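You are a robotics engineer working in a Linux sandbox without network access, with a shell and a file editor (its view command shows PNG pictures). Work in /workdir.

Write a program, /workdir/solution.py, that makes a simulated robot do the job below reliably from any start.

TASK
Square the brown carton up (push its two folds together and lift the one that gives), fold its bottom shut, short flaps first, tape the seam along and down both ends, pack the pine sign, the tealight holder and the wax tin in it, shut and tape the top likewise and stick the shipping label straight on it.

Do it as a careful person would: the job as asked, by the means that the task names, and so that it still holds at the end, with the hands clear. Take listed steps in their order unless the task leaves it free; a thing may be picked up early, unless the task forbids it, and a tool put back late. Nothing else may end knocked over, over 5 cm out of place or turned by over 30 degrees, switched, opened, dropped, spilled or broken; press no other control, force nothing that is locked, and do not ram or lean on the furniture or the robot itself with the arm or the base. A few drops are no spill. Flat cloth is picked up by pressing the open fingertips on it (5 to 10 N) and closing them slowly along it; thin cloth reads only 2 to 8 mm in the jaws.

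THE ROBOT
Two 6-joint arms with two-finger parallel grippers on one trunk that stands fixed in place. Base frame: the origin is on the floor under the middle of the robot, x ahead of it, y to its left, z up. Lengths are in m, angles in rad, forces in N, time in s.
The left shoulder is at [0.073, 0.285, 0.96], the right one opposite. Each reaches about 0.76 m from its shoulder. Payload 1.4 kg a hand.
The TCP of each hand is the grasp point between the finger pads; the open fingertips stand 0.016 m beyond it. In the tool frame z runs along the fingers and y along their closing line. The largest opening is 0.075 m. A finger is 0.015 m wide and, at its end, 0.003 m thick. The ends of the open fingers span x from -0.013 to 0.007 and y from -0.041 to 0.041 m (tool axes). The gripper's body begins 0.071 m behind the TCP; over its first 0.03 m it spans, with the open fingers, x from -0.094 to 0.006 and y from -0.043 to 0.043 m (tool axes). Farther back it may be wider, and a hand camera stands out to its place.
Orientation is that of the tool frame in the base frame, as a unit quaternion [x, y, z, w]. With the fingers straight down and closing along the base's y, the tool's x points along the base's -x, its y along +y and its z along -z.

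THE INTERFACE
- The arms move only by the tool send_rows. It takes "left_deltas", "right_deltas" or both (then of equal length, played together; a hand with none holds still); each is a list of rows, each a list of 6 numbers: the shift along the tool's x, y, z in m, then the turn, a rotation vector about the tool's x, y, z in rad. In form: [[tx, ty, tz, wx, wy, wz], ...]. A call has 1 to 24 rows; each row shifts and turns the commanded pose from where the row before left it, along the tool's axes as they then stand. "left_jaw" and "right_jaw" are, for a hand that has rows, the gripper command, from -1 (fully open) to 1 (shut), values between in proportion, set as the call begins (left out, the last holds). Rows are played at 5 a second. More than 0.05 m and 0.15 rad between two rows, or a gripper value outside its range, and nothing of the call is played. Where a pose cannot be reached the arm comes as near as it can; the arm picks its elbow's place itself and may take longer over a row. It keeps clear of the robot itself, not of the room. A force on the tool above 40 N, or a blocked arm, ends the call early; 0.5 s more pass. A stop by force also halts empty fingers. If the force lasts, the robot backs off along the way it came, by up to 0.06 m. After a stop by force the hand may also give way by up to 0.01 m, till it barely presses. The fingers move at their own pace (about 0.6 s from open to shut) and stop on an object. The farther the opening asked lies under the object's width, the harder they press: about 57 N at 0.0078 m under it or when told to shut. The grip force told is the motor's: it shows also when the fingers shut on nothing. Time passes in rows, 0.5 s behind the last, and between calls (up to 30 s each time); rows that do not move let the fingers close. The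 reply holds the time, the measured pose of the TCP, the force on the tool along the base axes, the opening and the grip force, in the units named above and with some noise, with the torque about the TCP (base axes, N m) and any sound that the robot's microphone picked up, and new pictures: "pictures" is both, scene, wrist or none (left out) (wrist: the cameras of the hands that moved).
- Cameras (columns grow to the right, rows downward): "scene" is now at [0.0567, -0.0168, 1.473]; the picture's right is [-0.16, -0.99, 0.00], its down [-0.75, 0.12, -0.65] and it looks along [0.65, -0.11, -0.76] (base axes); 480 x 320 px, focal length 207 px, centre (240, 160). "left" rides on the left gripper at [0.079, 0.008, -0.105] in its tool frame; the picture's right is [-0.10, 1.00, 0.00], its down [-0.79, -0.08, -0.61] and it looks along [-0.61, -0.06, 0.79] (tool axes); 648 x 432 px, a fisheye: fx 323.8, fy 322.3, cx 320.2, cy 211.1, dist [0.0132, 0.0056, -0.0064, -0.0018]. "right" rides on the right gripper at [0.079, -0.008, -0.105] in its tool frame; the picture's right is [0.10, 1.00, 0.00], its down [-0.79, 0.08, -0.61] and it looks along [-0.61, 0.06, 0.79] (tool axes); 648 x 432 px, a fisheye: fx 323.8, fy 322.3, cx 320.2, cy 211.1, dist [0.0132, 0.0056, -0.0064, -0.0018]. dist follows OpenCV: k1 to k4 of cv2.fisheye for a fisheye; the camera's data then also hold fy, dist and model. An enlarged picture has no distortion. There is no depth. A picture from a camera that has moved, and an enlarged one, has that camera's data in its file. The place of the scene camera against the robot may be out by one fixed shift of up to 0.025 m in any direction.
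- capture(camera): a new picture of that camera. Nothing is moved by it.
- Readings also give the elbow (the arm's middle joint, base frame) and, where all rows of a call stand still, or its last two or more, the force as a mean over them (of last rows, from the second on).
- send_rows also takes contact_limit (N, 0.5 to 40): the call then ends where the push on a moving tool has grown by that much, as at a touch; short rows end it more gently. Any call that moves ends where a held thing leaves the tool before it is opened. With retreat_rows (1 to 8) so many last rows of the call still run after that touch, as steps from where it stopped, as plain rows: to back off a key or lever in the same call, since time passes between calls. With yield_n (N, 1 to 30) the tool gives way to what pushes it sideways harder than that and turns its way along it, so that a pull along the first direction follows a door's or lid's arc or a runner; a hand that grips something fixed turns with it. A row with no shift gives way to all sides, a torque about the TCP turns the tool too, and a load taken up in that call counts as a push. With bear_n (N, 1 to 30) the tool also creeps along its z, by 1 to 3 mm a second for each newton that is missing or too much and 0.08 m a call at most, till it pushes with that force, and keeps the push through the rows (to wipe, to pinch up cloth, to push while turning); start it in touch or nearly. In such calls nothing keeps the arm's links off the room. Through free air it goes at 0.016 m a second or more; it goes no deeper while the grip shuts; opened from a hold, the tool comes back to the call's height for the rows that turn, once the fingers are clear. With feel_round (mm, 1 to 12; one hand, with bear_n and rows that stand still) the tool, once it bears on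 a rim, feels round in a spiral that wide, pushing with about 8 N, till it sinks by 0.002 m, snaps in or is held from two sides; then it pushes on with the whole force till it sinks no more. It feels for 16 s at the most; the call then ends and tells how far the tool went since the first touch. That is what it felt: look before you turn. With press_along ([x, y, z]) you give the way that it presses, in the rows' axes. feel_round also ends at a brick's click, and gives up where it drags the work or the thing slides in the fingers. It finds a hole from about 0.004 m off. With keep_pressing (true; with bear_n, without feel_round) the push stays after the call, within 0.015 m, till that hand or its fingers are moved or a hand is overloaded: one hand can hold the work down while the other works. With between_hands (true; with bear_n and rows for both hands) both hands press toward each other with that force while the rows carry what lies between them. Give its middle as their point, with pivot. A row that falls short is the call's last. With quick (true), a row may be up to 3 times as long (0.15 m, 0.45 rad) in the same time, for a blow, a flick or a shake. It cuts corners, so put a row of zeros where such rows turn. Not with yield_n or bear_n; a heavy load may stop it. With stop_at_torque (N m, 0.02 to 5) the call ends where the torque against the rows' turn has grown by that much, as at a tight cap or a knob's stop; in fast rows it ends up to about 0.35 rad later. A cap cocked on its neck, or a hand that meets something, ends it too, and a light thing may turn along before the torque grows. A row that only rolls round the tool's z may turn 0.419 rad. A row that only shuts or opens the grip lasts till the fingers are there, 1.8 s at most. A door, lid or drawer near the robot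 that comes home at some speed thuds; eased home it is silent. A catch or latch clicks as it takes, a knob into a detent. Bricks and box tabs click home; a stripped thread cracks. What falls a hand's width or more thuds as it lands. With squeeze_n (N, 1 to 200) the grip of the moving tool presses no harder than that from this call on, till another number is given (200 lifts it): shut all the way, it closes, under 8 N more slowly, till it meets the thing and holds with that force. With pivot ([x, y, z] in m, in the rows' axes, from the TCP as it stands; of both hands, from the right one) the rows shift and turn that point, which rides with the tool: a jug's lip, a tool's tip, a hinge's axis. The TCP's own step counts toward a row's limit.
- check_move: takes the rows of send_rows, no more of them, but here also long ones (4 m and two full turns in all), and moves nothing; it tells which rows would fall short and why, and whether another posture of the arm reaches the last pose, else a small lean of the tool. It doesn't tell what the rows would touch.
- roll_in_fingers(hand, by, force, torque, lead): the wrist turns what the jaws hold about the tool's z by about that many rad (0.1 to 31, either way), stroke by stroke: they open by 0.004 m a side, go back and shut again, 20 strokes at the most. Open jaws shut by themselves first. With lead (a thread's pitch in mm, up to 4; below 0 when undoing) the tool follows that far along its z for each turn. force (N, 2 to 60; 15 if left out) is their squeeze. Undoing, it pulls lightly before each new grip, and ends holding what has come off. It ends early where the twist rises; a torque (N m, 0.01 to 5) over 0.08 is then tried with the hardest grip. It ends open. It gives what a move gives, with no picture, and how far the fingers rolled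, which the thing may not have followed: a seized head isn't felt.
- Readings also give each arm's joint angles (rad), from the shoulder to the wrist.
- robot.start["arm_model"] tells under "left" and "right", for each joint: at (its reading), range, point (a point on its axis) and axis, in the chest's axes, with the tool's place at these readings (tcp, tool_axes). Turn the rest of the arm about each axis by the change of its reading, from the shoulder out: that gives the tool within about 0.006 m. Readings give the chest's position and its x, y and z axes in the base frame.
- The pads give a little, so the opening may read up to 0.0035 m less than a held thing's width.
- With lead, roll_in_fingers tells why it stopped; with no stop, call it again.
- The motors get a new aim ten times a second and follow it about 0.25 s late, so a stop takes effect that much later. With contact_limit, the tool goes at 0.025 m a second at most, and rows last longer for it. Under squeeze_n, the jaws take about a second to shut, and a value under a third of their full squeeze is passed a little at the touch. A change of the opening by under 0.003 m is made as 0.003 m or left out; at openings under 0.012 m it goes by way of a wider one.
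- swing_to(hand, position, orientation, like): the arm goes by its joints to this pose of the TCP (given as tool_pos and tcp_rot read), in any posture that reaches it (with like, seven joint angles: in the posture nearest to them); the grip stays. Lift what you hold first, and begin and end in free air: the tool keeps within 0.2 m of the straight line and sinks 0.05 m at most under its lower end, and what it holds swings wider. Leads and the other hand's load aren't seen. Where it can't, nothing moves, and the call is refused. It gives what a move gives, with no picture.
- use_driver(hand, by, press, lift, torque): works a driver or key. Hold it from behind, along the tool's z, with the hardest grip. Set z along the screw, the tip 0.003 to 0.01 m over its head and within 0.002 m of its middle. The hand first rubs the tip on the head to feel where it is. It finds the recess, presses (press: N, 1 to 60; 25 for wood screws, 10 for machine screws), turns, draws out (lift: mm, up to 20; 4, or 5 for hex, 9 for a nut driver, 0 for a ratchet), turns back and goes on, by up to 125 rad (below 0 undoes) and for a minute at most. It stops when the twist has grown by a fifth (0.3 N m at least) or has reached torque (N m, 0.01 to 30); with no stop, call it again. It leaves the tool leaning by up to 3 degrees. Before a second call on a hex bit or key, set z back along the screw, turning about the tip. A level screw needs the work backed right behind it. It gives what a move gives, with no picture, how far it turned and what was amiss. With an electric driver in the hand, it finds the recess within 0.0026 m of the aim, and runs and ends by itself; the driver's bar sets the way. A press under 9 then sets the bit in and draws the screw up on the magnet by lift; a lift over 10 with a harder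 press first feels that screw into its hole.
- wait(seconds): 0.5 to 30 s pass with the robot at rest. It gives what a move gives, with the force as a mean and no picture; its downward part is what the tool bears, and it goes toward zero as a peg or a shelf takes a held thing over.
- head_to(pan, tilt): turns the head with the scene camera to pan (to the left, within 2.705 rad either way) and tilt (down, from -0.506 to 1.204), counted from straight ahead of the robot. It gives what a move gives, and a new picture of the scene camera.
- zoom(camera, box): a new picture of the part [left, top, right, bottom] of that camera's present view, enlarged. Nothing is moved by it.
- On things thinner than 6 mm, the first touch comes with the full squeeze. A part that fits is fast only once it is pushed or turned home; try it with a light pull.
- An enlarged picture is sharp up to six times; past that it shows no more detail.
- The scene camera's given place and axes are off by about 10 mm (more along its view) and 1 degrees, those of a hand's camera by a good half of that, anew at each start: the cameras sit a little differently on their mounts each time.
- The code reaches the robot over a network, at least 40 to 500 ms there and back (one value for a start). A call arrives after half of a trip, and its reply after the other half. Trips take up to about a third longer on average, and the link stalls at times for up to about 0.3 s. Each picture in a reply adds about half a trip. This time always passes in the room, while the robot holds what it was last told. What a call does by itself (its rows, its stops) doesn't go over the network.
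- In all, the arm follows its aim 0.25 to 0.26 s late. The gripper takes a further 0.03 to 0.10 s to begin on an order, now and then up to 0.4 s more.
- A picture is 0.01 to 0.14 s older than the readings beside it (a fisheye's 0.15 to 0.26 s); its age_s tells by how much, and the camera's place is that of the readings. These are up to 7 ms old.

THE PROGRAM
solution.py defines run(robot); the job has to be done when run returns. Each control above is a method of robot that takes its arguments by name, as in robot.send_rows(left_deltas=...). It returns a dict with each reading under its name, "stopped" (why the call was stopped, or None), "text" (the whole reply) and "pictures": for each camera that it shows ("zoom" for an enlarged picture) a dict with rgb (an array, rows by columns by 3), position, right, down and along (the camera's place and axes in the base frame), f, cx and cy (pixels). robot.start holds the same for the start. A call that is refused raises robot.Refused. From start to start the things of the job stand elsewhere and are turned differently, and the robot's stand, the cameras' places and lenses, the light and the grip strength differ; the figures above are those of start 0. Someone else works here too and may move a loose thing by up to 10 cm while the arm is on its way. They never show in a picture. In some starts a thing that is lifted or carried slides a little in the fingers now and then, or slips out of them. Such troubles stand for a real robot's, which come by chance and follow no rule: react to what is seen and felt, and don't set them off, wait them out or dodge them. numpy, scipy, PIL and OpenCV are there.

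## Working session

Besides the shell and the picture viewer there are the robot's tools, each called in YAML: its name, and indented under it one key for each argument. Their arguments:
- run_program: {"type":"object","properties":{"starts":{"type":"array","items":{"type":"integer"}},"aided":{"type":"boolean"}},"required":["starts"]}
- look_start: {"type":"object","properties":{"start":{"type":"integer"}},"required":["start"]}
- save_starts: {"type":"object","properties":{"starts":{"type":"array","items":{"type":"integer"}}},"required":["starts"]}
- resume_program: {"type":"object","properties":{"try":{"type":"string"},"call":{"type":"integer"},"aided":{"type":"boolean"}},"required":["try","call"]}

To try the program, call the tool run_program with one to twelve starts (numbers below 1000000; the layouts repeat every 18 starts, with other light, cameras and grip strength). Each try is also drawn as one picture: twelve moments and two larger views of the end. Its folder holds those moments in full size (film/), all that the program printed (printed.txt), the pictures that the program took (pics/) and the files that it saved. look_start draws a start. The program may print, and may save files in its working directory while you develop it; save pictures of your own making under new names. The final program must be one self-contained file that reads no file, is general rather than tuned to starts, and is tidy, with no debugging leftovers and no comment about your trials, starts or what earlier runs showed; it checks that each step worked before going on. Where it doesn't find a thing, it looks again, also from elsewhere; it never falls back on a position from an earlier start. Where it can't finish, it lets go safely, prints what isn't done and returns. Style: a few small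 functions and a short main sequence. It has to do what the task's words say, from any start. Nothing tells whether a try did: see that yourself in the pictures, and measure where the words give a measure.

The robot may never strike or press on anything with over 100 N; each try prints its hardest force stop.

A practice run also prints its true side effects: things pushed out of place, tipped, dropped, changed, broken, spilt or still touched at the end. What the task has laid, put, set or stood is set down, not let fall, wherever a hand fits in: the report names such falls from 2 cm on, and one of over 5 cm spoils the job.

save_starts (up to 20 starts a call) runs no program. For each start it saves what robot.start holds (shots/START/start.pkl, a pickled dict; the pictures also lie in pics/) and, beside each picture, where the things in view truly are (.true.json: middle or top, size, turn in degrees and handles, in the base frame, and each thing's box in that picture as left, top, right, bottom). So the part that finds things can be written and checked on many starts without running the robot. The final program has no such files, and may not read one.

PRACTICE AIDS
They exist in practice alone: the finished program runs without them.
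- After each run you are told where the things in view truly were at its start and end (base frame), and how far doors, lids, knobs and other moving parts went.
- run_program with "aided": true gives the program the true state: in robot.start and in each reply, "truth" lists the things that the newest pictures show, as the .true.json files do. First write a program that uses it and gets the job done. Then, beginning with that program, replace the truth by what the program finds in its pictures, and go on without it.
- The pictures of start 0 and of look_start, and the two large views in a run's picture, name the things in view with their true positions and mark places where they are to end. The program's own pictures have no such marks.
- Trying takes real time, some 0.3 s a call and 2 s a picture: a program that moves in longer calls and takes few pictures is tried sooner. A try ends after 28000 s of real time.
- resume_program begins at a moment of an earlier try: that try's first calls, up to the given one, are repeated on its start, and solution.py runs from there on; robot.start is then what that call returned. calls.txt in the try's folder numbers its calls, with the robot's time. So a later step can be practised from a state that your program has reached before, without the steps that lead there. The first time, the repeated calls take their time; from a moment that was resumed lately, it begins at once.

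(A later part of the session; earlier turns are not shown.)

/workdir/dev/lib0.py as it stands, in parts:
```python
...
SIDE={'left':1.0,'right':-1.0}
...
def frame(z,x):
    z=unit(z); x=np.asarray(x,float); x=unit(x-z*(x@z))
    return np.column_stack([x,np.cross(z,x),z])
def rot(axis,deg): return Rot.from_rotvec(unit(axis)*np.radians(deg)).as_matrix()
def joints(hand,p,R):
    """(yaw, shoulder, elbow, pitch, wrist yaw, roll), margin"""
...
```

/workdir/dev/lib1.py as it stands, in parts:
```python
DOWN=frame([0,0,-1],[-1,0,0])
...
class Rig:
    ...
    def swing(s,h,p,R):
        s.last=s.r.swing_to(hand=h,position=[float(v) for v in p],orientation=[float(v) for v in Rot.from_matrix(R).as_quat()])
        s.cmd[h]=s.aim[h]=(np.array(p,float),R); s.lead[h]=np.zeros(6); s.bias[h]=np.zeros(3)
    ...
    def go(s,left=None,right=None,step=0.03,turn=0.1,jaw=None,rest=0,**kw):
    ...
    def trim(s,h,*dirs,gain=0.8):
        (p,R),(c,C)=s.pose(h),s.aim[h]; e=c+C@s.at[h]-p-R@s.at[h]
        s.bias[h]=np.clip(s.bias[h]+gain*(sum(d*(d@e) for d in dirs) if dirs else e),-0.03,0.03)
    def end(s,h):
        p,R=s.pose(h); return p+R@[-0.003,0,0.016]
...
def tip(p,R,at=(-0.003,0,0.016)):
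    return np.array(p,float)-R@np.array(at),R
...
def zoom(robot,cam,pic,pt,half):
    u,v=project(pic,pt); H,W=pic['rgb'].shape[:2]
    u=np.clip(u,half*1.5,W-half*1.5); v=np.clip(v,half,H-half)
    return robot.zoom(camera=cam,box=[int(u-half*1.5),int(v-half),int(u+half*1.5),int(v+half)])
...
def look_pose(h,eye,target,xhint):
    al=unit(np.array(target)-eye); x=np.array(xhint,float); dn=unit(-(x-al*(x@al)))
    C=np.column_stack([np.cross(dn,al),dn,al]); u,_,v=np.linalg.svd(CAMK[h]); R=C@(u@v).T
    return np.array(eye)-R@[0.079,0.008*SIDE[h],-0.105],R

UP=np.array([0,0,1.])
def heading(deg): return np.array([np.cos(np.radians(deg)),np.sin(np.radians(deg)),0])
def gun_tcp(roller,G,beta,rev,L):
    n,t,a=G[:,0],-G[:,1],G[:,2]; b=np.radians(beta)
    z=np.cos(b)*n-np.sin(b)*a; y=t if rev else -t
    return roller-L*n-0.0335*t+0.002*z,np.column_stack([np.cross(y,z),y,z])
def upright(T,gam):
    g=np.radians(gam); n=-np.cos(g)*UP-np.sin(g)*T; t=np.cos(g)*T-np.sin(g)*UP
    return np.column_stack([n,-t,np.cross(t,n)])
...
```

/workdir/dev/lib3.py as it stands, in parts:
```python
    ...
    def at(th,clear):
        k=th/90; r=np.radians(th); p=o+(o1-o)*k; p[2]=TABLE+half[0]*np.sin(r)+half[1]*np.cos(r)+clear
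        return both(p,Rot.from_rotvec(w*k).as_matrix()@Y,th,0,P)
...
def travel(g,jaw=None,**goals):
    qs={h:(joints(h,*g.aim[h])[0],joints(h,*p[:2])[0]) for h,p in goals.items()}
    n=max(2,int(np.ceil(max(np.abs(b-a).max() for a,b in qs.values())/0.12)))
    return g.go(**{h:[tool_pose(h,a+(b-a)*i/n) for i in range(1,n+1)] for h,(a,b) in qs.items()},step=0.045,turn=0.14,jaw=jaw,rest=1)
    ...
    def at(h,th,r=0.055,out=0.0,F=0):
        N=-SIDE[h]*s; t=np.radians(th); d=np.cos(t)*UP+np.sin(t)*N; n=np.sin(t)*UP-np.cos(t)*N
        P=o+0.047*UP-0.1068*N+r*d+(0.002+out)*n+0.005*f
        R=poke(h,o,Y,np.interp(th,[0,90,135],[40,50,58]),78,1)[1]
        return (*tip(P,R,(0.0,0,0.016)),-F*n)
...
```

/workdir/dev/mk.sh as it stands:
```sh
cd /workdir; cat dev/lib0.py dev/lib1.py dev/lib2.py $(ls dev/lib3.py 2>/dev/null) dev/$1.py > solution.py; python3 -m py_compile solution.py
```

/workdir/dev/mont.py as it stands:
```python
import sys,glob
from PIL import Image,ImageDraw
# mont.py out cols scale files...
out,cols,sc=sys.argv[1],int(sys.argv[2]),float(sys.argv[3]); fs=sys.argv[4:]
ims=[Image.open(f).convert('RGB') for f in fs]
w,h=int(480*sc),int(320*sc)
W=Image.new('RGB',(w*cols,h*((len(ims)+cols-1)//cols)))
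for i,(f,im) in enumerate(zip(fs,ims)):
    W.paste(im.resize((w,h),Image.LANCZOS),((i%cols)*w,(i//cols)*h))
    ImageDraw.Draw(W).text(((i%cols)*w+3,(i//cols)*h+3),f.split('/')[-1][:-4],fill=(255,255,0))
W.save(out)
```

```bash
cd /workdir; d=runs/060_start15/pics; python3 dev/mont.py pics/a.png 2 1.0 $d/006_zoom.png $d/010_zoom.png $d/016_zoom.png $d/020_zoom.png; python3 dev/mont.py pics/b.png 2 1.6 runs/060_start1[0456]/pics/002_scene.png; cat $d/006_zoom.json; grep -h -o '"name": "carton leaflet"[^}]*' shots/*/pics/*.true.json | sort -u | cut -c1-200
```

```text
{"position": [0.0454, -0.0001, 1.4591], "right": [-0.0009, -1.0, 0.0], "down": [-0.8411, 0.0007, -0.5408], "along": [0.5408, -0.0005, -0.8411], "f": 419.5, "cx": 329.1, "cy": 137.1, "age_s": 0.026}"name": "carton leaflet", "centre": [0.578, -0.021, 0.873], "size": [0.42, 0.193, 0.265], "yaw": -90.0, "tilt": 0, "foot_top_z": [0.74, 1.005], "box": [198, 34, 325, 137]
"name": "carton leaflet", "centre": [0.578, -0.021, 0.873], "size": [0.42, 0.193, 0.265], "yaw": -90.0, "tilt": 0, "foot_top_z": [0.74, 1.005], "box": [217, 172, 522, 391]
"name": "carton leaflet", "centre": [0.578, -0.021, 0.873], "size": [0.42, 0.193, 0.265], "yaw": -90.0, "tilt": 0, "foot_top_z": [0.74, 1.005], "box": [61, 172, 411, 419]
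"name": "carton leaflet", "centre": [0.636, -0.088, 0.873], "size": [0.42, 0.193, 0.265], "yaw": -88.0, "tilt": 0, "foot_top_z": [0.74, 1.005], "box": [151, 239, 431, 440]
"name": "carton leaflet", "centre": [0.636, -0.088, 0.873], "size": [0.42, 0.193, 0.265], "yaw": -88.0, "tilt": 0, "foot_top_z": [0.74, 1.005], "box": [187, 39, 311, 127]
"name": "carton leaflet", "centre": [0.636, -0.088, 0.873], "size": [0.42, 0.193, 0.265], "yaw": -88.0, "tilt": 0, "foot_top_z": [0.74, 1.005], "box": [266, 218, 583, 443]
"name": "carton leaflet", "centre": [0.643, 0.098, 0.873], "size": [0.42, 0.193, 0.265], "yaw": -90.0, "tilt": 0, "foot_top_z": [0.74, 1.005], "box": [151, 20, 294, 122]
"name": "carton leaflet", "centre": [0.643, 0.098, 0.873], "size": [0.42, 0.193, 0.265], "yaw": -90.0, "tilt": 0, "foot_top_z": [0.74, 1.005], "box": [258, 246, 538, 458]
"name": "carton leaflet", "centre": [0.643, 0.098, 0.873], "size": [0.42, 0.193, 0.265], "yaw": -90.0, "tilt": 0, "foot_top_z": [0.74, 1.005], "box": [64, 217, 400, 455]
"name": "carton leaflet", "centre": [0.68, -0.112, 0.873], "size": [0.42, 0.193, 0.265], "yaw": -88.0, "tilt": 0, "foot_top_z": [0.74, 1.005], "box": [117, 268, 397, 479]
"name": "carton leaflet", "centre": [0.68, -0.112, 0.873], "size": [0.42, 0.193, 0.265], "yaw": -88.0, "tilt": 0, "foot_top_z": [0.74, 1.005], "box": [196, 40, 330, 134]
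"name": "carton leaflet", "centre": [0.68, -0.112, 0.873], "size": [0.42, 0.193, 0.265], "yaw": -88.0, "tilt": 0, "foot_top_z": [0.74, 1.005], "box": [225, 229, 511, 438]
"name": "carton leaflet", "centre": [0.689, 0.014, 0.873], "size": [0.42, 0.193, 0.265], "yaw": -91.0, "tilt": 0, "foot_top_z": [0.74, 1.005], "box": [174, 44, 302, 130]
"name": "carton leaflet", "centre": [0.689, 0.014, 0.873], "size": [0.42, 0.193, 0.265], "yaw": -91.0, "tilt": 0, "foot_top_z": [0.74, 1.005], "box": [233, 257, 427, 401]
"name": "carton leaflet", "centre": [0.689, 0.014, 0.873], "size": [0.42, 0.193, 0.265], "yaw": -91.0, "tilt": 0, "foot_top_z": [0.74, 1.005], "box": [248, 257, 532, 460]
```

View /workdir/pics/a.png

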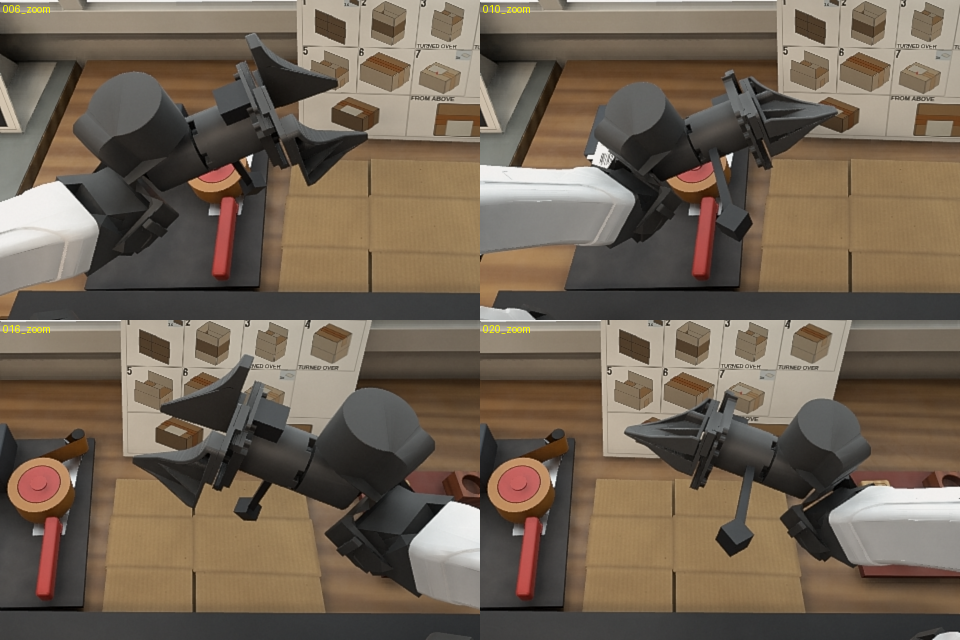

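View /workdir/pics/b.png

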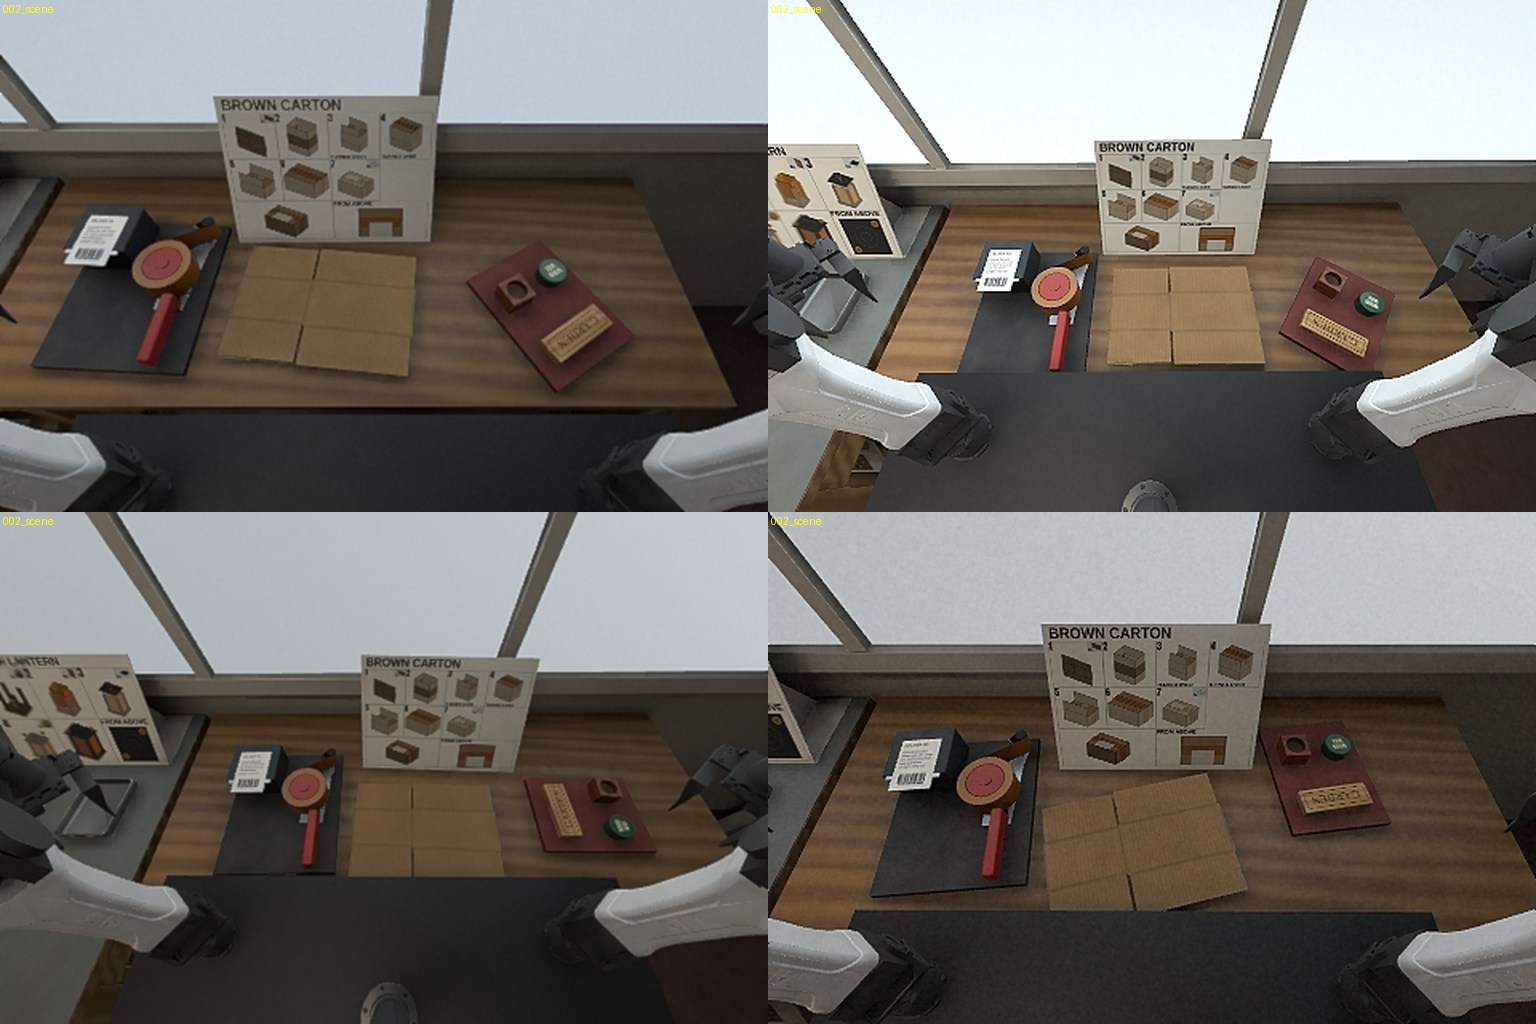

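```bash
cd /workdir; cat > dev/col.py <<'EOF'
exec(open('/workdir/dev/lib0.py').read()); exec(open('/workdir/dev/lib1.py').read())
def line(a,b,r,n): return [(*(a+(b-a)*k),r) for k in np.linspace(0,1,n)]
def arm_balls(h,p,R,gap=0.0):
    q,m=joints(h,p,R); yaw,q2,q3,q4=q[:4]; u=heading(np.degrees(yaw)); fore=np.pi/2-q2-q3; pitch=q4-fore
    j2=np.array([0.06,0.3*SIDE[h],0.96])+0.02*u; j3=j2+0.264*(np.sin(q2)*u+np.cos(q2)*UP)
    fd=np.cos(fore)*u+np.sin(fore)*UP; fn=-np.sin(fore)*u+np.cos(fore)*UP; j4=j3+0.245*fd+0.06*fn
    j5=p-0.1662*R[:,2]-0.044*R[:,0]; x0=-np.sin(pitch)*u-np.cos(pitch)*UP
    T=lambda x,y,z: p+R@[x,y,z]
    B=line(j2,j3,0.042,6)+line(j3+0.06*fn,j4,0.037,8)+line(j4,j5+0.035*x0,0.035,3)+line(j5,j5-0.03*x0,0.035,2)+line(j5,T(-0.044,0,-0.1),0.03,3)
    for sx in (-0.08,-0.044,-0.008):
        for sy in (-0.035,0,0.035): B.append((*T(sx,sy,-0.085),0.016))
    for sg in (-1,1):
        B+=line(T(-0.044,sg*(0.034+gap/2),-0.068),T(-0.02,sg*(0.008+gap/2),-0.025),0.014,3)
    B+=[(*T(0.085,0,-0.112),0.022),(*T(0.04,0,-0.12),0.01)]
    return np.array(B),m
def gun_balls(roller,G):
    P=lambda n,mt,a=0: roller+G@[n,mt,a]
    B=line(P(-0.165,0.0335),P(-0.282,0.0335),0.016,6)+line(P(-0.02,0.015),P(-0.06,0.03),0.028,2)
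    B+=[(*P(-0.1105+0.028*np.cos(k),0.058+0.028*np.sin(k)),0.03) for k in np.arange(8)*np.pi/4]
    return np.array(B)
def gapof(A,B): return (np.linalg.norm(A[:,None,:3]-B[None,:,:3],axis=2)-A[:,None,3]-B[None,:,3]).min()
def plate(B):
    B=B[6:] if len(B)>30 else B
    return (np.hypot(np.maximum(B[:,0]-0.15,0),np.maximum(np.maximum(0.86-B[:,2],B[:,2]-0.893),0))-B[:,3]).min()
def leaflet(B,foot,yl=-0.09):
    dx=np.maximum((foot+0.27*(np.minimum(B[:,2],1.005)-0.74)-B[:,0])*0.96,0); dy=np.maximum(np.abs(B[:,1]-yl)-0.24,0); dz=np.maximum(B[:,2]-1.005,0)
    return (np.sqrt(dx**2+dy**2+dz**2)-B[:,3]).min()
def selfgap(B): return gapof(B[:4],B[17:])
EOF
cat > dev/s3.py <<'EOF'
exec(open('/workdir/dev/col.py').read())
import itertools,sys
def gunpath(c,T,beta):
    out=[]
    for ds,dz,gam in ((-0.14,-0.055,8),(-0.12,-0.02,10),(-0.11,0.012,20),(-0.05,0.012,35),(0.1,0.012,50),(0.12,-0.02,60),(0.12,-0.055,60)):
        G=upright(T,gam); ro=c+ds*T+dz*UP; p,R=gun_tcp(ro,G,beta,True,0.205); B,m=arm_balls('left',p,R,0.022)
        out.append((B,gun_balls(ro,G),m))
    return out
def holder(c,Y,sh,az,lean,roll):
    d=np.cos(np.radians(az))*(-Y[:,1])+np.sin(np.radians(az))*Y[:,0]
    z=-np.sin(np.radians(lean))*d-np.cos(np.radians(lean))*UP
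    R=frame(z,-UP)@rot(UP,roll); p,R=tip(c+sh*Y[:,1]+0.055*Y[:,0],R)
    return arm_balls('right',p,R)
for xc,foot in ((0.335,0.45),(0.365,0.48),(0.40,0.55),(0.44,0.62)):
  print('xc',xc)
  for Tdeg in (45,60,70,80):
   for beta in (60,75):
    Y=rot(UP,Tdeg-90); T=Y[:,1]
    paths={H:gunpath(np.array([xc,0,H]),T,beta) for H in (0.845,0.92)}
    ml=min(m for P in paths.values() for _,_,m in P); pl=min(min(plate(B),plate(G),leaflet(B,foot),leaflet(G,foot),selfgap(B)) for P in paths.values() for B,G,_ in P)
    s='  T %d b %d left m %.2f clr %.3f'%(Tdeg,beta,ml,pl)
    for sh in (-0.085,-0.04):
      best=(-1,)
      for az,lean,roll in itertools.product((0,20,40,60,80),(25,35,45,55,65),(0,90,-90,180)):
        v=1
        for H,P in paths.items():
            Bh,m=holder(np.array([xc,0,H]),Y,sh,az,lean,roll)
            v=min(v,m/5,leaflet(Bh,foot),plate(Bh))
            if v<best[0]: break
            v=min(v,gapof(Bh,np.vstack([np.vstack([B,G]) for B,G,_ in P])))
        if v>best[0]: best=(v,az,lean,roll)
      s+=' | sh %.3f %.3f az%d lean%d roll%d'%(sh,*best)
    print(s)
EOF
time python3 dev/s3.py
```

```text
xc 0.335
  T 45 b 60 left m 0.29 clr -0.026 | sh -0.085 0.049 az60 lean65 roll180 | sh -0.040 0.039 az60 lean55 roll180
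  T 45 b 75 left m 0.41 clr -0.026 | sh -0.085 0.049 az60 lean65 roll180 | sh -0.040 0.039 az60 lean55 roll180
  T 60 b 60 left m 0.38 clr 0.024 | sh -0.085 0.036 az40 lean65 roll180 | sh -0.040 0.038 az40 lean55 roll180
  T 60 b 75 left m 0.50 clr 0.024 | sh -0.085 0.036 az40 lean65 roll180 | sh -0.040 0.038 az40 lean55 roll180
  T 70 b 60 left m 0.45 clr 0.057 | sh -0.085 0.022 az40 lean45 roll180 | sh -0.040 0.019 az40 lean65 roll0
  T 70 b 75 left m 0.33 clr 0.031 | sh -0.085 0.022 az40 lean45 roll180 | sh -0.040 0.019 az40 lean65 roll0
  T 80 b 60 left m 0.34 clr 0.067 | sh -0.085 0.009 az20 lean55 roll180 | sh -0.040 0.009 az20 lean65 roll180
  T 80 b 75 left m 0.12 clr 0.039 | sh -0.085 0.009 az20 lean55 roll180 | sh -0.040 0.009 az20 lean65 roll180
xc 0.365
  T 45 b 60 left m 0.29 clr -0.026 | sh -0.085 0.049 az60 lean65 roll180 | sh -0.040 0.039 az60 lean55 roll180
  T 45 b 75 left m 0.42 clr -0.026 | sh -0.085 0.049 az60 lean65 roll180 | sh -0.040 0.039 az60 lean55 roll180
  T 60 b 60 left m 0.39 clr 0.024 | sh -0.085 0.036 az40 lean65 roll180 | sh -0.040 0.037 az40 lean55 roll180
  T 60 b 75 left m 0.55 clr 0.024 | sh -0.085 0.036 az40 lean65 roll180 | sh -0.040 0.037 az40 lean55 roll180
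  T 70 b 60 left m 0.48 clr 0.057 | sh -0.085 0.022 az40 lean45 roll180 | sh -0.040 0.018 az40 lean65 roll0
  T 70 b 75 left m 0.37 clr 0.045 | sh -0.085 0.022 az40 lean45 roll180 | sh -0.040 0.018 az40 lean65 roll0
  T 80 b 60 left m 0.44 clr 0.080 | sh -0.085 0.009 az20 lean55 roll180 | sh -0.040 0.009 az20 lean65 roll180
  T 80 b 75 left m 0.21 clr 0.059 | sh -0.085 0.009 az20 lean55 roll180 | sh -0.040 0.009 az20 lean65 roll180
xc 0.4
  T 45 b 60 left m 0.16 clr 0.007 | sh -0.085 0.056 az60 lean65 roll90 | sh -0.040 0.056 az60 lean65 roll180
  T 45 b 75 left m 0.43 clr 0.007 | sh -0.085 0.056 az60 lean65 roll90 | sh -0.040 0.056 az60 lean65 roll180
  T 60 b 60 left m 0.41 clr 0.055 | sh -0.085 0.036 az40 lean65 roll180 | sh -0.040 0.045 az40 lean65 roll180
  T 60 b 75 left m 0.59 clr 0.055 | sh -0.085 0.036 az40 lean65 roll180 | sh -0.040 0.045 az40 lean65 roll180
  T 70 b 60 left m 0.50 clr 0.089 | sh -0.085 0.035 az40 lean55 roll180 | sh -0.040 0.032 az40 lean55 roll180
  T 70 b 75 left m 0.43 clr 0.071 | sh -0.085 0.035 az40 lean55 roll180 | sh -0.040 0.032 az40 lean55 roll180
  T 80 b 60 left m 0.47 clr 0.102 | sh -0.085 0.009 az20 lean55 roll180 | sh -0.040 0.010 az20 lean65 roll180
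  T 80 b 75 left m 0.27 clr 0.088 | sh -0.085 0.009 az20 lean55 roll180 | sh -0.040 0.010 az20 lean65 roll180
xc 0.44
  T 45 b 60 left m -0.20 clr 0.036 | sh -0.085 0.050 az60 lean55 roll90 | sh -0.040 0.056 az60 lean65 roll180
  T 45 b 75 left m 0.44 clr 0.036 | sh -0.085 0.050 az60 lean55 roll90 | sh -0.040 0.056 az60 lean65 roll180
  T 60 b 60 left m 0.42 clr 0.083 | sh -0.085 0.036 az40 lean65 roll180 | sh -0.040 0.045 az40 lean65 roll180
  T 60 b 75 left m 0.61 clr 0.083 | sh -0.085 0.036 az40 lean65 roll180 | sh -0.040 0.045 az40 lean65 roll180
  T 70 b 60 left m 0.53 clr 0.116 | sh -0.085 0.022 az40 lean45 roll180 | sh -0.040 0.021 az40 lean45 roll180
  T 70 b 75 left m 0.51 clr 0.106 | sh -0.085 0.022 az40 lean45 roll180 | sh -0.040 0.021 az40 lean45 roll180
  T 80 b 60 left m 0.35 clr 0.133 | sh -0.085 0.009 az20 lean55 roll180 | sh -0.040 0.010 az20 lean65 roll180
  T 80 b 75 left m 0.34 clr 0.122 | sh -0.085 0.009 az20 lean55 roll180 | sh -0.040 0.010 az20 lean65 roll180
real	0m5.043s
user	0m4.789s
sys	0m0.399s
```

```bash
cd /workdir; cat > dev/e29.py <<'EOF'
def run(robot):
    g=Rig(robot)
    g.travel(left=([0.22,0.5,1.0],rot(UP,50)@DOWN),right=([0.22,-0.5,1.0],rot(UP,-50)@DOWN))
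    pic=robot.head_to(pan=0,tilt=1.0)['pictures']['scene']
    c=np.array([0.505,0.407,0.83])
    r=zoom(robot,'scene',pic,c,27)
    print([t for t in r['truth'] if 'label' in t['name']])
    zoom(robot,'scene',pic,[0.6,-0.08,0.79],27)
    for eye in ([0.38,0.30,0.86],[0.36,0.44,0.81]):
        P=look_pose('left',np.array(eye),c-[0.04,0,0.0],[0,0,-1]); print(P[0],joints('left',*P))
    for eye,xh in (([0.33,0.33,0.88],[0,0,-1]),([0.29,0.40,0.82],[0,0,-1])):
        P=look_pose('left',np.array(eye),c+[-0.02,0,0.05],xh); print(P[0],joints('left',*P))
    R=frame([0.9,0.25,-0.05],[0,0,-1]); P=(np.array([0.44,0.40,0.93]),R); print(joints('left',*P))
    g.travel(left=P); g.go(left=P,rest=2); pic=robot.capture(camera='left')['pictures']['left']; zoom(robot,'left',pic,c-[0.02,0,0],110)
EOF
sh dev/mk.sh e29
```

```text
(no output)
```

run_program:
  starts: [1]
  aided: true

```text
start 1: the program ran to its end; ended at 12 s after 9 calls; force stops 0; side effects: none; picture: runs/061_start1/film.png
truly, at the start (base frame, m): pine sign middle [0.591, -0.479, 0.764], turned -143.0 degrees; brown carton inside top [0.385, 0.045, 0.818], turned -90.0 degrees; tealight holder middle [0.481, -0.409, 0.775], turned -149.0 degrees; wax tin middle [0.562, -0.354, 0.769], turned -145.0 degrees; shipping label middle [0.505, 0.407, 0.83], turned -90.0 degrees; brown carton left bottom flap middle [0.345, 0.075, 0.748], turned to 0.0 degrees (shut 90.0, open 0.0); brown carton front bottom flap middle [0.341, 0.045, 0.742], turned to 0.0 degrees (shut 90.0, open 0.0); brown carton left wall middle [0.43, 0.075, 0.748], turned to 2.0 degrees (shut 90.0, open 0.0); red tape gun middle [0.434, 0.267, 0.784], turned 0.0 degrees; brown carton left top flap middle [0.515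, 0.075, 0.748], turned to 0.0 degrees (shut 90.0, open 0.0); brown carton back bottom flap middle [0.341, -0.105, 0.751], turned to 0.0 degrees (shut 90.0, open 0.0); brown carton front top flap middle [0.519, 0.045, 0.742], turned to 0.0 degrees (shut 90.0, open 0.0); brown carton back wall middle [0.43, -0.105, 0.751], turned to 178.0 degrees (shut 90.0, open 0.0); brown carton right bottom flap middle [0.345, -0.135, 0.744], turned to -0.0 degrees (shut 90.0, open 0.0); black work board middle [0.44, 0.335, 0.747], turned -90.0 degrees; brown carton right wall middle [0.43, -0.135, 0.744], turned to 2.0 degrees (shut 90.0, open 0.0)
truly, at the end (base frame, m): pine sign middle [0.591, -0.479, 0.764], turned -143.0 degrees; brown carton inside top [0.385, 0.045, 0.818], turned -90.0 degrees; tealight holder middle [0.481, -0.409, 0.775], turned -149.0 degrees; wax tin middle [0.562, -0.354, 0.769], turned -145.0 degrees; shipping label middle [0.505, 0.407, 0.83], turned -90.0 degrees; label feeder middle [0.531, 0.407, 0.792], turned -90.0 degrees; black work board middle [0.44, 0.335, 0.747], turned -90.0 degrees; red tape gun middle [0.434, 0.267, 0.784], turned 0.0 degrees; brown carton left wall middle [0.43, 0.075, 0.748], turned to 2.0 degrees (shut 90.0, open 0.0); brown carton left top flap middle [0.515, 0.075, 0.748], turned to 0.0 degrees (shut 90.0, open 0.0); brown carton left bottom flap middle [0.345, 0.075, 0.748], turned to 0.0 degrees (shut 90.0, open 0.0); brown carton front bottom flap middle [0.341, 0.045, 0.742], turned to 0.0 degrees (shut 90.0, open 0.0); red work board middle [0.551, -0.422, 0.747], turned -145.0 degrees
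truly, parts that move: brown carton left bottom flap turns from 90 (shut) to 0 (open) degrees: 0 at the start, 0 to 0 on the way, 0 at the end; brown carton front bottom flap turns from 90 (shut) to 0 (open) degrees: 0 at the start, 0 to 0 on the way, 0 at the end; brown carton left wall turns from 90 (shut) to 0 (open) degrees: 2 at the start, 2 to 2 on the way, 2 at the end; brown carton left top flap turns from 90 (shut) to 0 (open) degrees: 0 at the start, 0 to 0 on the way, 0 at the end; brown carton back bottom flap turns from 90 (shut) to 0 (open) degrees: 0 at the start, 0 to 0 on the way, 0 at the end; brown carton front top flap turns from 90 (shut) to 0 (open) degrees: 0 at the start, 0 to 0 on the way, 0 at the end; brown carton back wall turns from 90 (shut) to 0 (open) degrees: 178 at the start, 178 to 178 on the way, 178 at the end; brown carton right bottom flap turns from 90 (shut) to 0 (open) degrees: -0 at the start, -0 to -0 on the way, -0 at the end
[{'name': 'shipping label', 'centre': [0.505, 0.407, 0.83], 'size': [0.076, 0.114, 0.0], 'yaw': -90.0, 'tilt': 0, 'foot_top_z': [0.829, 0.831]}, {'name': 'label feeder', 'centre': [0.531, 0.407, 0.792], 'size': [0.12, 0.118, 0.075], 'yaw': -90.0, 'tilt': 0, 'foot_top_z': [0.755, 0.83]}]
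[0.4599 0.4004 0.8305] (array([ 0.13  ,  0.3781,  2.0994,  0.1221,  0.4626, -0.7383]), np.float64(0.95463133267079))
[0.4837 0.4009 0.8322] (array([ 0.4415,  0.4426,  2.3405, -0.5979, -0.6476,  0.3023]), np.float64(0.7134650667729381))
[0.448  0.3884 0.8787] (array([ 0.1556,  0.0923,  2.4131, -0.2542,  0.2397, -0.2901]), np.float64(0.6409048314384651))
[0.4161 0.4044 0.8574] (array([ 0.4483,  0.2103,  2.7813, -1.0317, -0.3854,  0.0529]), np.float64(0.2727455823959022))
(array([ 0.2476,  0.1568,  2.8421, -1.3747,  0.0233, -0.0012]), np.float64(0.16134198333570038))
```

```bash
cd /workdir; d=$(ls -d runs/* | tail -1)/pics; python3 dev/mont.py pics/a.png 2 1.2 $d/*zoom.png $(ls $d/*left.png | tail -1)
```

```text
(no output)
```

View /workdir/pics/a.png

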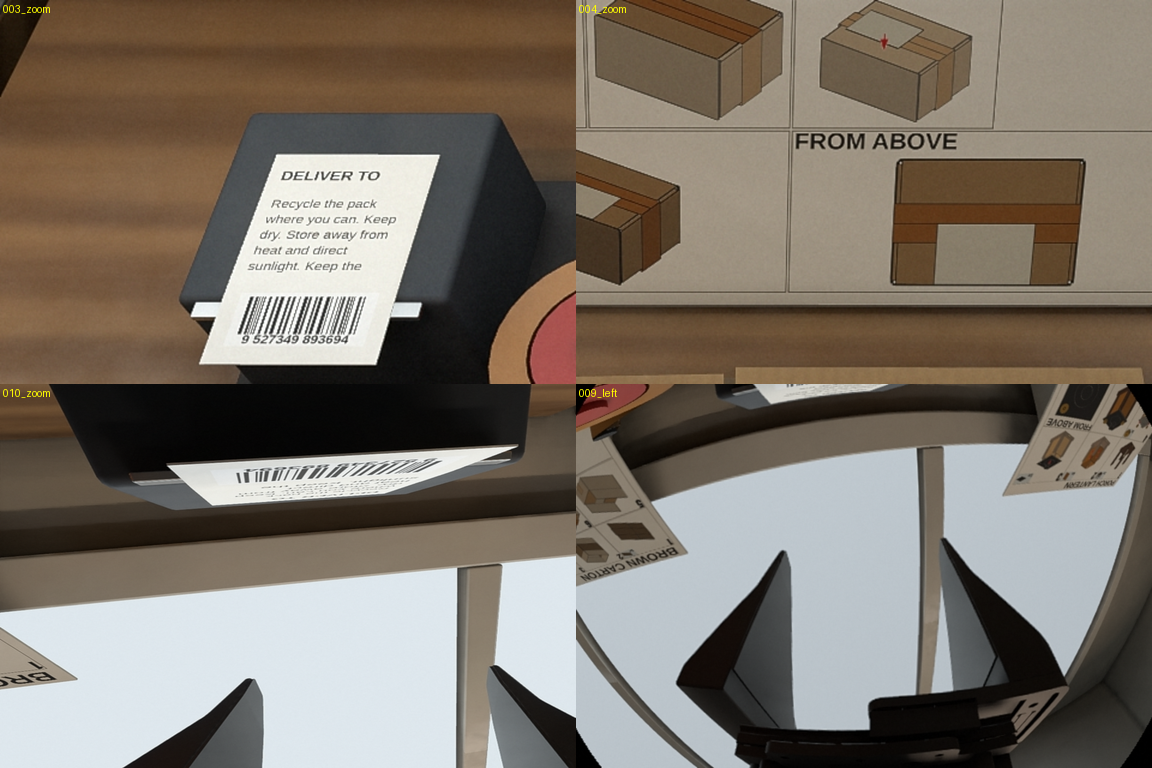

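```bash
cd /workdir; cat > dev/e30.py <<'EOF'
def run(robot):
    g=Rig(robot)
    g.travel(left=([0.22,0.5,1.0],rot(UP,50)@DOWN),right=([0.22,-0.5,1.0],rot(UP,-50)@DOWN))
    pic=robot.head_to(pan=0,tilt=1.0)['pictures']['scene']
    def look(tag,pt=None):
        r=zoom(robot,'scene',pic,g.end('left') if pt is None else pt,40)
        print(tag,g.end('left').round(3),g.last['left_finger_gap'],[(t['centre'],t['size'],t['yaw'],t['tilt'],t['foot_top_z']) for t in r['truth'] if 'shipping' in t['name']])
    def hand(P,az,p):
        u=heading(az); z=np.cos(np.radians(p))*u-np.sin(np.radians(p))*UP
        return tip(P,frame(z,np.cross(u,UP)*SG))
    P=np.array([0.465,0.407,0.831])
    for SG in (1,-1): print(SG,joints('left',*hand(P,0,42)),joints('left',*hand([0.43,0.04,0.76],-90,42)),joints('left',*hand([0.43,0.05,0.86],-115,42)))
    SG=-1
    p,R=hand(P,0,42)
    g.travel(left=(p-0.05*R[:,2]+0.02*UP,R),jaw=-0.3); g.go(left=(p-0.03*R[:,2],R),rest=1); g.trim('left')
    g.go(left=(p,R),step=0.008,rest=2,pictures='wrist'); look('at')
    g.go(left=(p,R),jaw=1,rest=5,pictures='wrist'); look('shut')
    g.go(left=(p+[-0.02,0,0.02],R),step=0.008,rest=1); look('peel')
    g.go(left=(p+[-0.04,0,0.06],R),step=0.008,rest=1); look('peel')
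    g.go(left=(p+[-0.05,0,0.14],R),step=0.015,rest=1,pictures='wrist'); look('up')
    g.travel(left=hand([0.43,0.06,0.90],-90,42)); look('over')
    g.swing('right',*look_pose('right',np.array([0.27,-0.14,0.86]),np.array([0.43,0.02,0.83]),[0,0,-1])); robot.capture(camera='right')
EOF
sh dev/mk.sh e30
```

```text
(no output)
```

run_program:
  starts: [1]
  aided: true

```text
start 1: the program ran to its end; ended at 26 s after 19 calls; force stops 1, the hardest at 40 N; side effects: order label is still touched; picture: runs/062_start1/film.png
truly, at the start (base frame, m): pine sign middle [0.591, -0.479, 0.764], turned -143.0 degrees; brown carton inside top [0.385, 0.045, 0.818], turned -90.0 degrees; tealight holder middle [0.481, -0.409, 0.775], turned -149.0 degrees; wax tin middle [0.562, -0.354, 0.769], turned -145.0 degrees; shipping label middle [0.505, 0.407, 0.83], turned -90.0 degrees; brown carton left bottom flap middle [0.345, 0.075, 0.748], turned to 0.0 degrees (shut 90.0, open 0.0); brown carton front bottom flap middle [0.341, 0.045, 0.742], turned to 0.0 degrees (shut 90.0, open 0.0); brown carton left wall middle [0.43, 0.075, 0.748], turned to 2.0 degrees (shut 90.0, open 0.0); red tape gun middle [0.434, 0.267, 0.784], turned 0.0 degrees; brown carton left top flap middle [0.515, 0.075, 0.748], turned to 0.0 degrees (shut 90.0, open 0.0); brown carton back bottom flap middle [0.341, -0.105, 0.751], turned to 0.0 degrees (shut 90.0, open 0.0); brown carton front top flap middle [0.519, 0.045, 0.742], turned to 0.0 degrees (shut 90.0, open 0.0); brown carton back wall middle [0.43, -0.105, 0.751], turned to 178.0 degrees (shut 90.0, open 0.0); brown carton right bottom flap middle [0.345, -0.135, 0.744], turned to -0.0 degrees (shut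 90.0, open 0.0); black work board middle [0.44, 0.335, 0.747], turned -90.0 degrees; brown carton right wall middle [0.43, -0.135, 0.744], turned to 2.0 degrees (shut 90.0, open 0.0)
truly, at the end (base frame, m): brown carton middle [0.43, 0.045, 0.742], turned -90.0 degrees; pine sign middle [0.591, -0.479, 0.764], turned -143.0 degrees; brown carton inside top [0.385, 0.045, 0.818], turned -90.0 degrees; tealight holder middle [0.481, -0.409, 0.775], turned -149.0 degrees; wax tin middle [0.562, -0.354, 0.769], turned -145.0 degrees; shipping label middle [0.467, 0.294, 0.899], turned -119.0 degrees; brown carton back bottom flap middle [0.341, -0.105, 0.751], turned to 0.0 degrees (shut 90.0, open 0.0); brown carton back wall middle [0.43, -0.105, 0.751], turned to 178.0 degrees (shut 90.0, open 0.0); brown carton front bottom flap middle [0.341, 0.045, 0.742], turned to 0.0 degrees (shut 90.0, open 0.0); brown carton left bottom flap middle [0.345, 0.075, 0.748], turned to 0.0 degrees (shut 90.0, open 0.0); red tape gun middle [0.436, 0.268, 0.784], turned 0.0 degrees; brown carton left wall middle [0.43, 0.075, 0.748], turned to 2.0 degrees (shut 90.0, open 0.0); brown carton back top flap middle [0.519, -0.105, 0.751], turned to 0.0 degrees (shut 90.0, open 0.0); black work board middle [0.443, 0.336, 0.747], turned -90.0 degrees; label feeder middle [0.534, 0.408, 0.792], turned -90.0 degrees; brown carton left top flap middle [0.515, 0.075, 0.748], turned to 0.0 degrees (shut 90.0, open 0.0)
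truly, parts that move: brown carton left bottom flap turns from 90 (shut) to 0 (open) degrees: 0 at the start, 0 to 0 on the way, 0 at the end; brown carton front bottom flap turns from 90 (shut) to 0 (open) degrees: 0 at the start, 0 to 0 on the way, 0 at the end; brown carton left wall turns from 90 (shut) to 0 (open) degrees: 2 at the start, 2 to 2 on the way, 2 at the end; brown carton left top flap turns from 90 (shut) to 0 (open) degrees: 0 at the start, 0 to 0 on the way, 0 at the end; brown carton back bottom flap turns from 90 (shut) to 0 (open) degrees: 0 at the start, 0 to 0 on the way, 0 at the end; brown carton front top flap turns from 90 (shut) to 0 (open) degrees: 0 at the start, 0 to 0 on the way, 0 at the end; brown carton back wall turns from 90 (shut) to 0 (open) degrees: 178 at the start, 178 to 178 on the way, 178 at the end; brown carton right bottom flap turns from 90 (shut) to 0 (open) degrees: -0 at the start, -0 to -0 on the way, -0 at the end
1 (array([ 0.502 ,  0.3348,  2.4141, -0.3794, -0.3657, -1.2188]), np.float64(0.6398740464867321)) (array([-0.2944,  0.8868,  1.688 ,  0.2551, -0.7912, -0.4254]), np.float64(0.7448218602529064)) (array([-0.3019,  1.0419,  0.9207,  1.3268, -0.8278,  0.1995]), np.float64(0.20922906721712486))
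-1 (array([ 0.2401,  0.2561,  2.5542, -0.492 , -0.1776,  1.7332]), np.float64(0.32583716044792177)) (array([-0.362 ,  0.6928,  2.119 , -0.045 , -0.7684,  2.6266]), np.float64(-0.5675569273976082)) (array([-0.2748,  0.6995,  1.5506,  1.0683, -0.8234, -2.9027]), np.float64(-0.8436655974537879))
at [0.466 0.408 0.833] 0.049 [([0.505, 0.407, 0.83], [0.076, 0.114, 0.0], -90.0, 0, [0.829, 0.831])]
STOP stopped in row 1 (left hand): the force on the tool passed its limit at 40 N (the readings
shut [0.482 0.412 0.852] 0.0 [([0.523, 0.41, 0.842], [0.076, 0.114, 0.0], -90.0, 1, [0.83, 0.855])]
peel [0.435 0.403 0.842] 0.0002 [([0.473, 0.4, 0.835], [0.076, 0.114, 0.0], -91.0, 30, [0.816, 0.854])]
peel [0.416 0.404 0.884] 0.0002 [([0.455, 0.401, 0.858], [0.076, 0.114, 0.0], -90.0, 28, [0.83, 0.887])]
up [0.41  0.405 0.966] 0.0002 [([0.433, 0.402, 0.92], [0.076, 0.114, 0.0], -90.0, 58, [0.873, 0.967])]
OUT OF REACH left [0.45 0.29 0.96] [ 0.1 -0.1  2.3  0.3 -0.4  2.1] -0.06
OUT OF REACH left [0.46 0.25 0.95] [-0.  -0.   2.2  0.4 -0.5  2.2] -0.17
OUT OF REACH left [0.46 0.2  0.94] [-0.1  0.1  2.2  0.4 -0.6  2.3] -0.29
OUT OF REACH left [0.46 0.16 0.93] [-0.2  0.1  2.1  0.4 -0.6  2.5] -0.41
OUT OF REACH left [0.45 0.11 0.92] [-0.2  0.2  2.1  0.5 -0.7  2.6] -0.52
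OUT OF REACH left [0.43 0.07 0.91] [-0.3  0.3  2.   0.5 -0.8  2.7] -0.64
TEXT ['left hand out of reach, approached as far as the arm can: row 6 (row 6: joint 6 at its end (1 is at the shoulder); short by 0.022 m and 0.105 rad)']
over [0.449 0.304 0.941] 0.0002 [([0.467, 0.294, 0.899], [0.076, 0.114, 0.0], -119.0, 59, [0.85, 0.947])]
```

```bash
cd /workdir; d=$(ls -d runs/* | tail -1)/pics; python3 dev/mont.py pics/a.png 4 0.8 $(ls $d/*.png | grep -v -e 000_ -e scene)
```

```text
(no output)
```

View /workdir/pics/a.png

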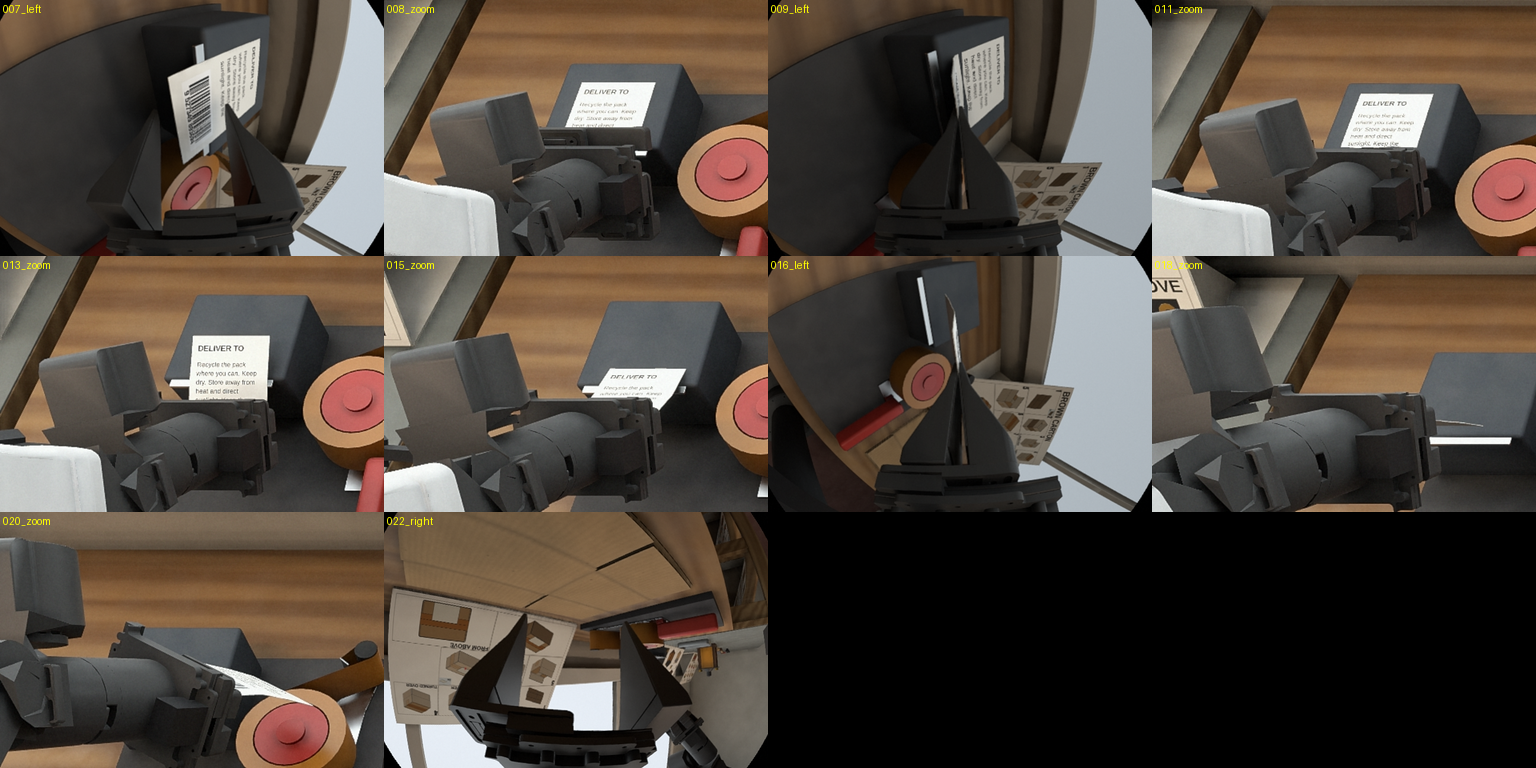

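```bash
cd /workdir; cat > dev/e30.py <<'EOF'
def run(robot):
    g=Rig(robot)
    g.travel(left=([0.22,0.5,1.0],rot(UP,50)@DOWN),right=([0.22,-0.5,1.0],rot(UP,-50)@DOWN))
    pic=robot.head_to(pan=0,tilt=1.0)['pictures']['scene']
    def look(tag,pt=None):
        r=zoom(robot,'scene',pic,g.end('left') if pt is None else pt,40)
        print(tag,g.end('left').round(3),g.last['left_finger_gap'],[(t['centre'],t['yaw'],t['tilt'],t['foot_top_z']) for t in r['truth'] if 'shipping' in t['name']])
    def hand(P,az,p):
        u=heading(az); z=np.cos(np.radians(p))*u-np.sin(np.radians(p))*UP
        return tip(P,frame(z,np.cross(u,UP)))
    P=np.array([0.460,0.407,0.831])
    p,R=hand(P,0,42)
    g.travel(left=(p-0.05*R[:,2]+0.02*UP,R),jaw=0.1); g.go(left=(p-0.03*R[:,2],R),rest=1); g.trim('left')
    g.go(left=(p,R),step=0.008,rest=2,pictures='wrist'); look('at')
    g.go(left=(p,R),jaw=1,rest=5,pictures='wrist'); look('shut')
    g.go(left=(p+[-0.02,0,0.04],R),step=0.008,rest=1); look('peel')
    g.go(left=(p+[-0.05,0,0.14],R),step=0.015,rest=1,pictures='wrist'); look('up')
    g.swing('right',*look_pose('right',np.array([0.27,-0.14,0.86]),np.array([0.43,0.0,0.78]),[0,0,-1]))
    z0=0.7505; F=np.array([0.43,-0.10,z0]); at=lambda a,p,L=0.1,z=0: hand(F+L*np.array([0,np.cos(np.radians(a)),np.sin(np.radians(a))])+z*UP,-90,p)
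    g.travel(left=at(50,35,z=0.08)); g.go(left=at(50,35,z=0.02),rest=1); g.trim('left'); look('over',F); robot.capture(camera='right')
    g.go(left=at(50,35,z=-0.002),step=0.006,rest=2); look('touch',F); robot.capture(camera='right')
    g.go(left=[at(35,35),at(20,35)],step=0.006,rest=2); look('20',F); robot.capture(camera='right')
    g.go(left=at(3,35),step=0.006,rest=2); look('3',F); robot.capture(camera='right')
    g.go(left=at(3,35),jaw=0.7,rest=3); look('open',F); robot.capture(camera='right')
    g.go(left=at(3,35,L=0.125,z=0.003),step=0.005,rest=2); look('out',F); robot.capture(camera='right')
    g.go(left=at(3,35,L=0.16,z=0.04),step=0.01,rest=2); look('away',F); robot.capture(camera='right')
EOF
sh dev/mk.sh e30
```

```text
(no output)
```

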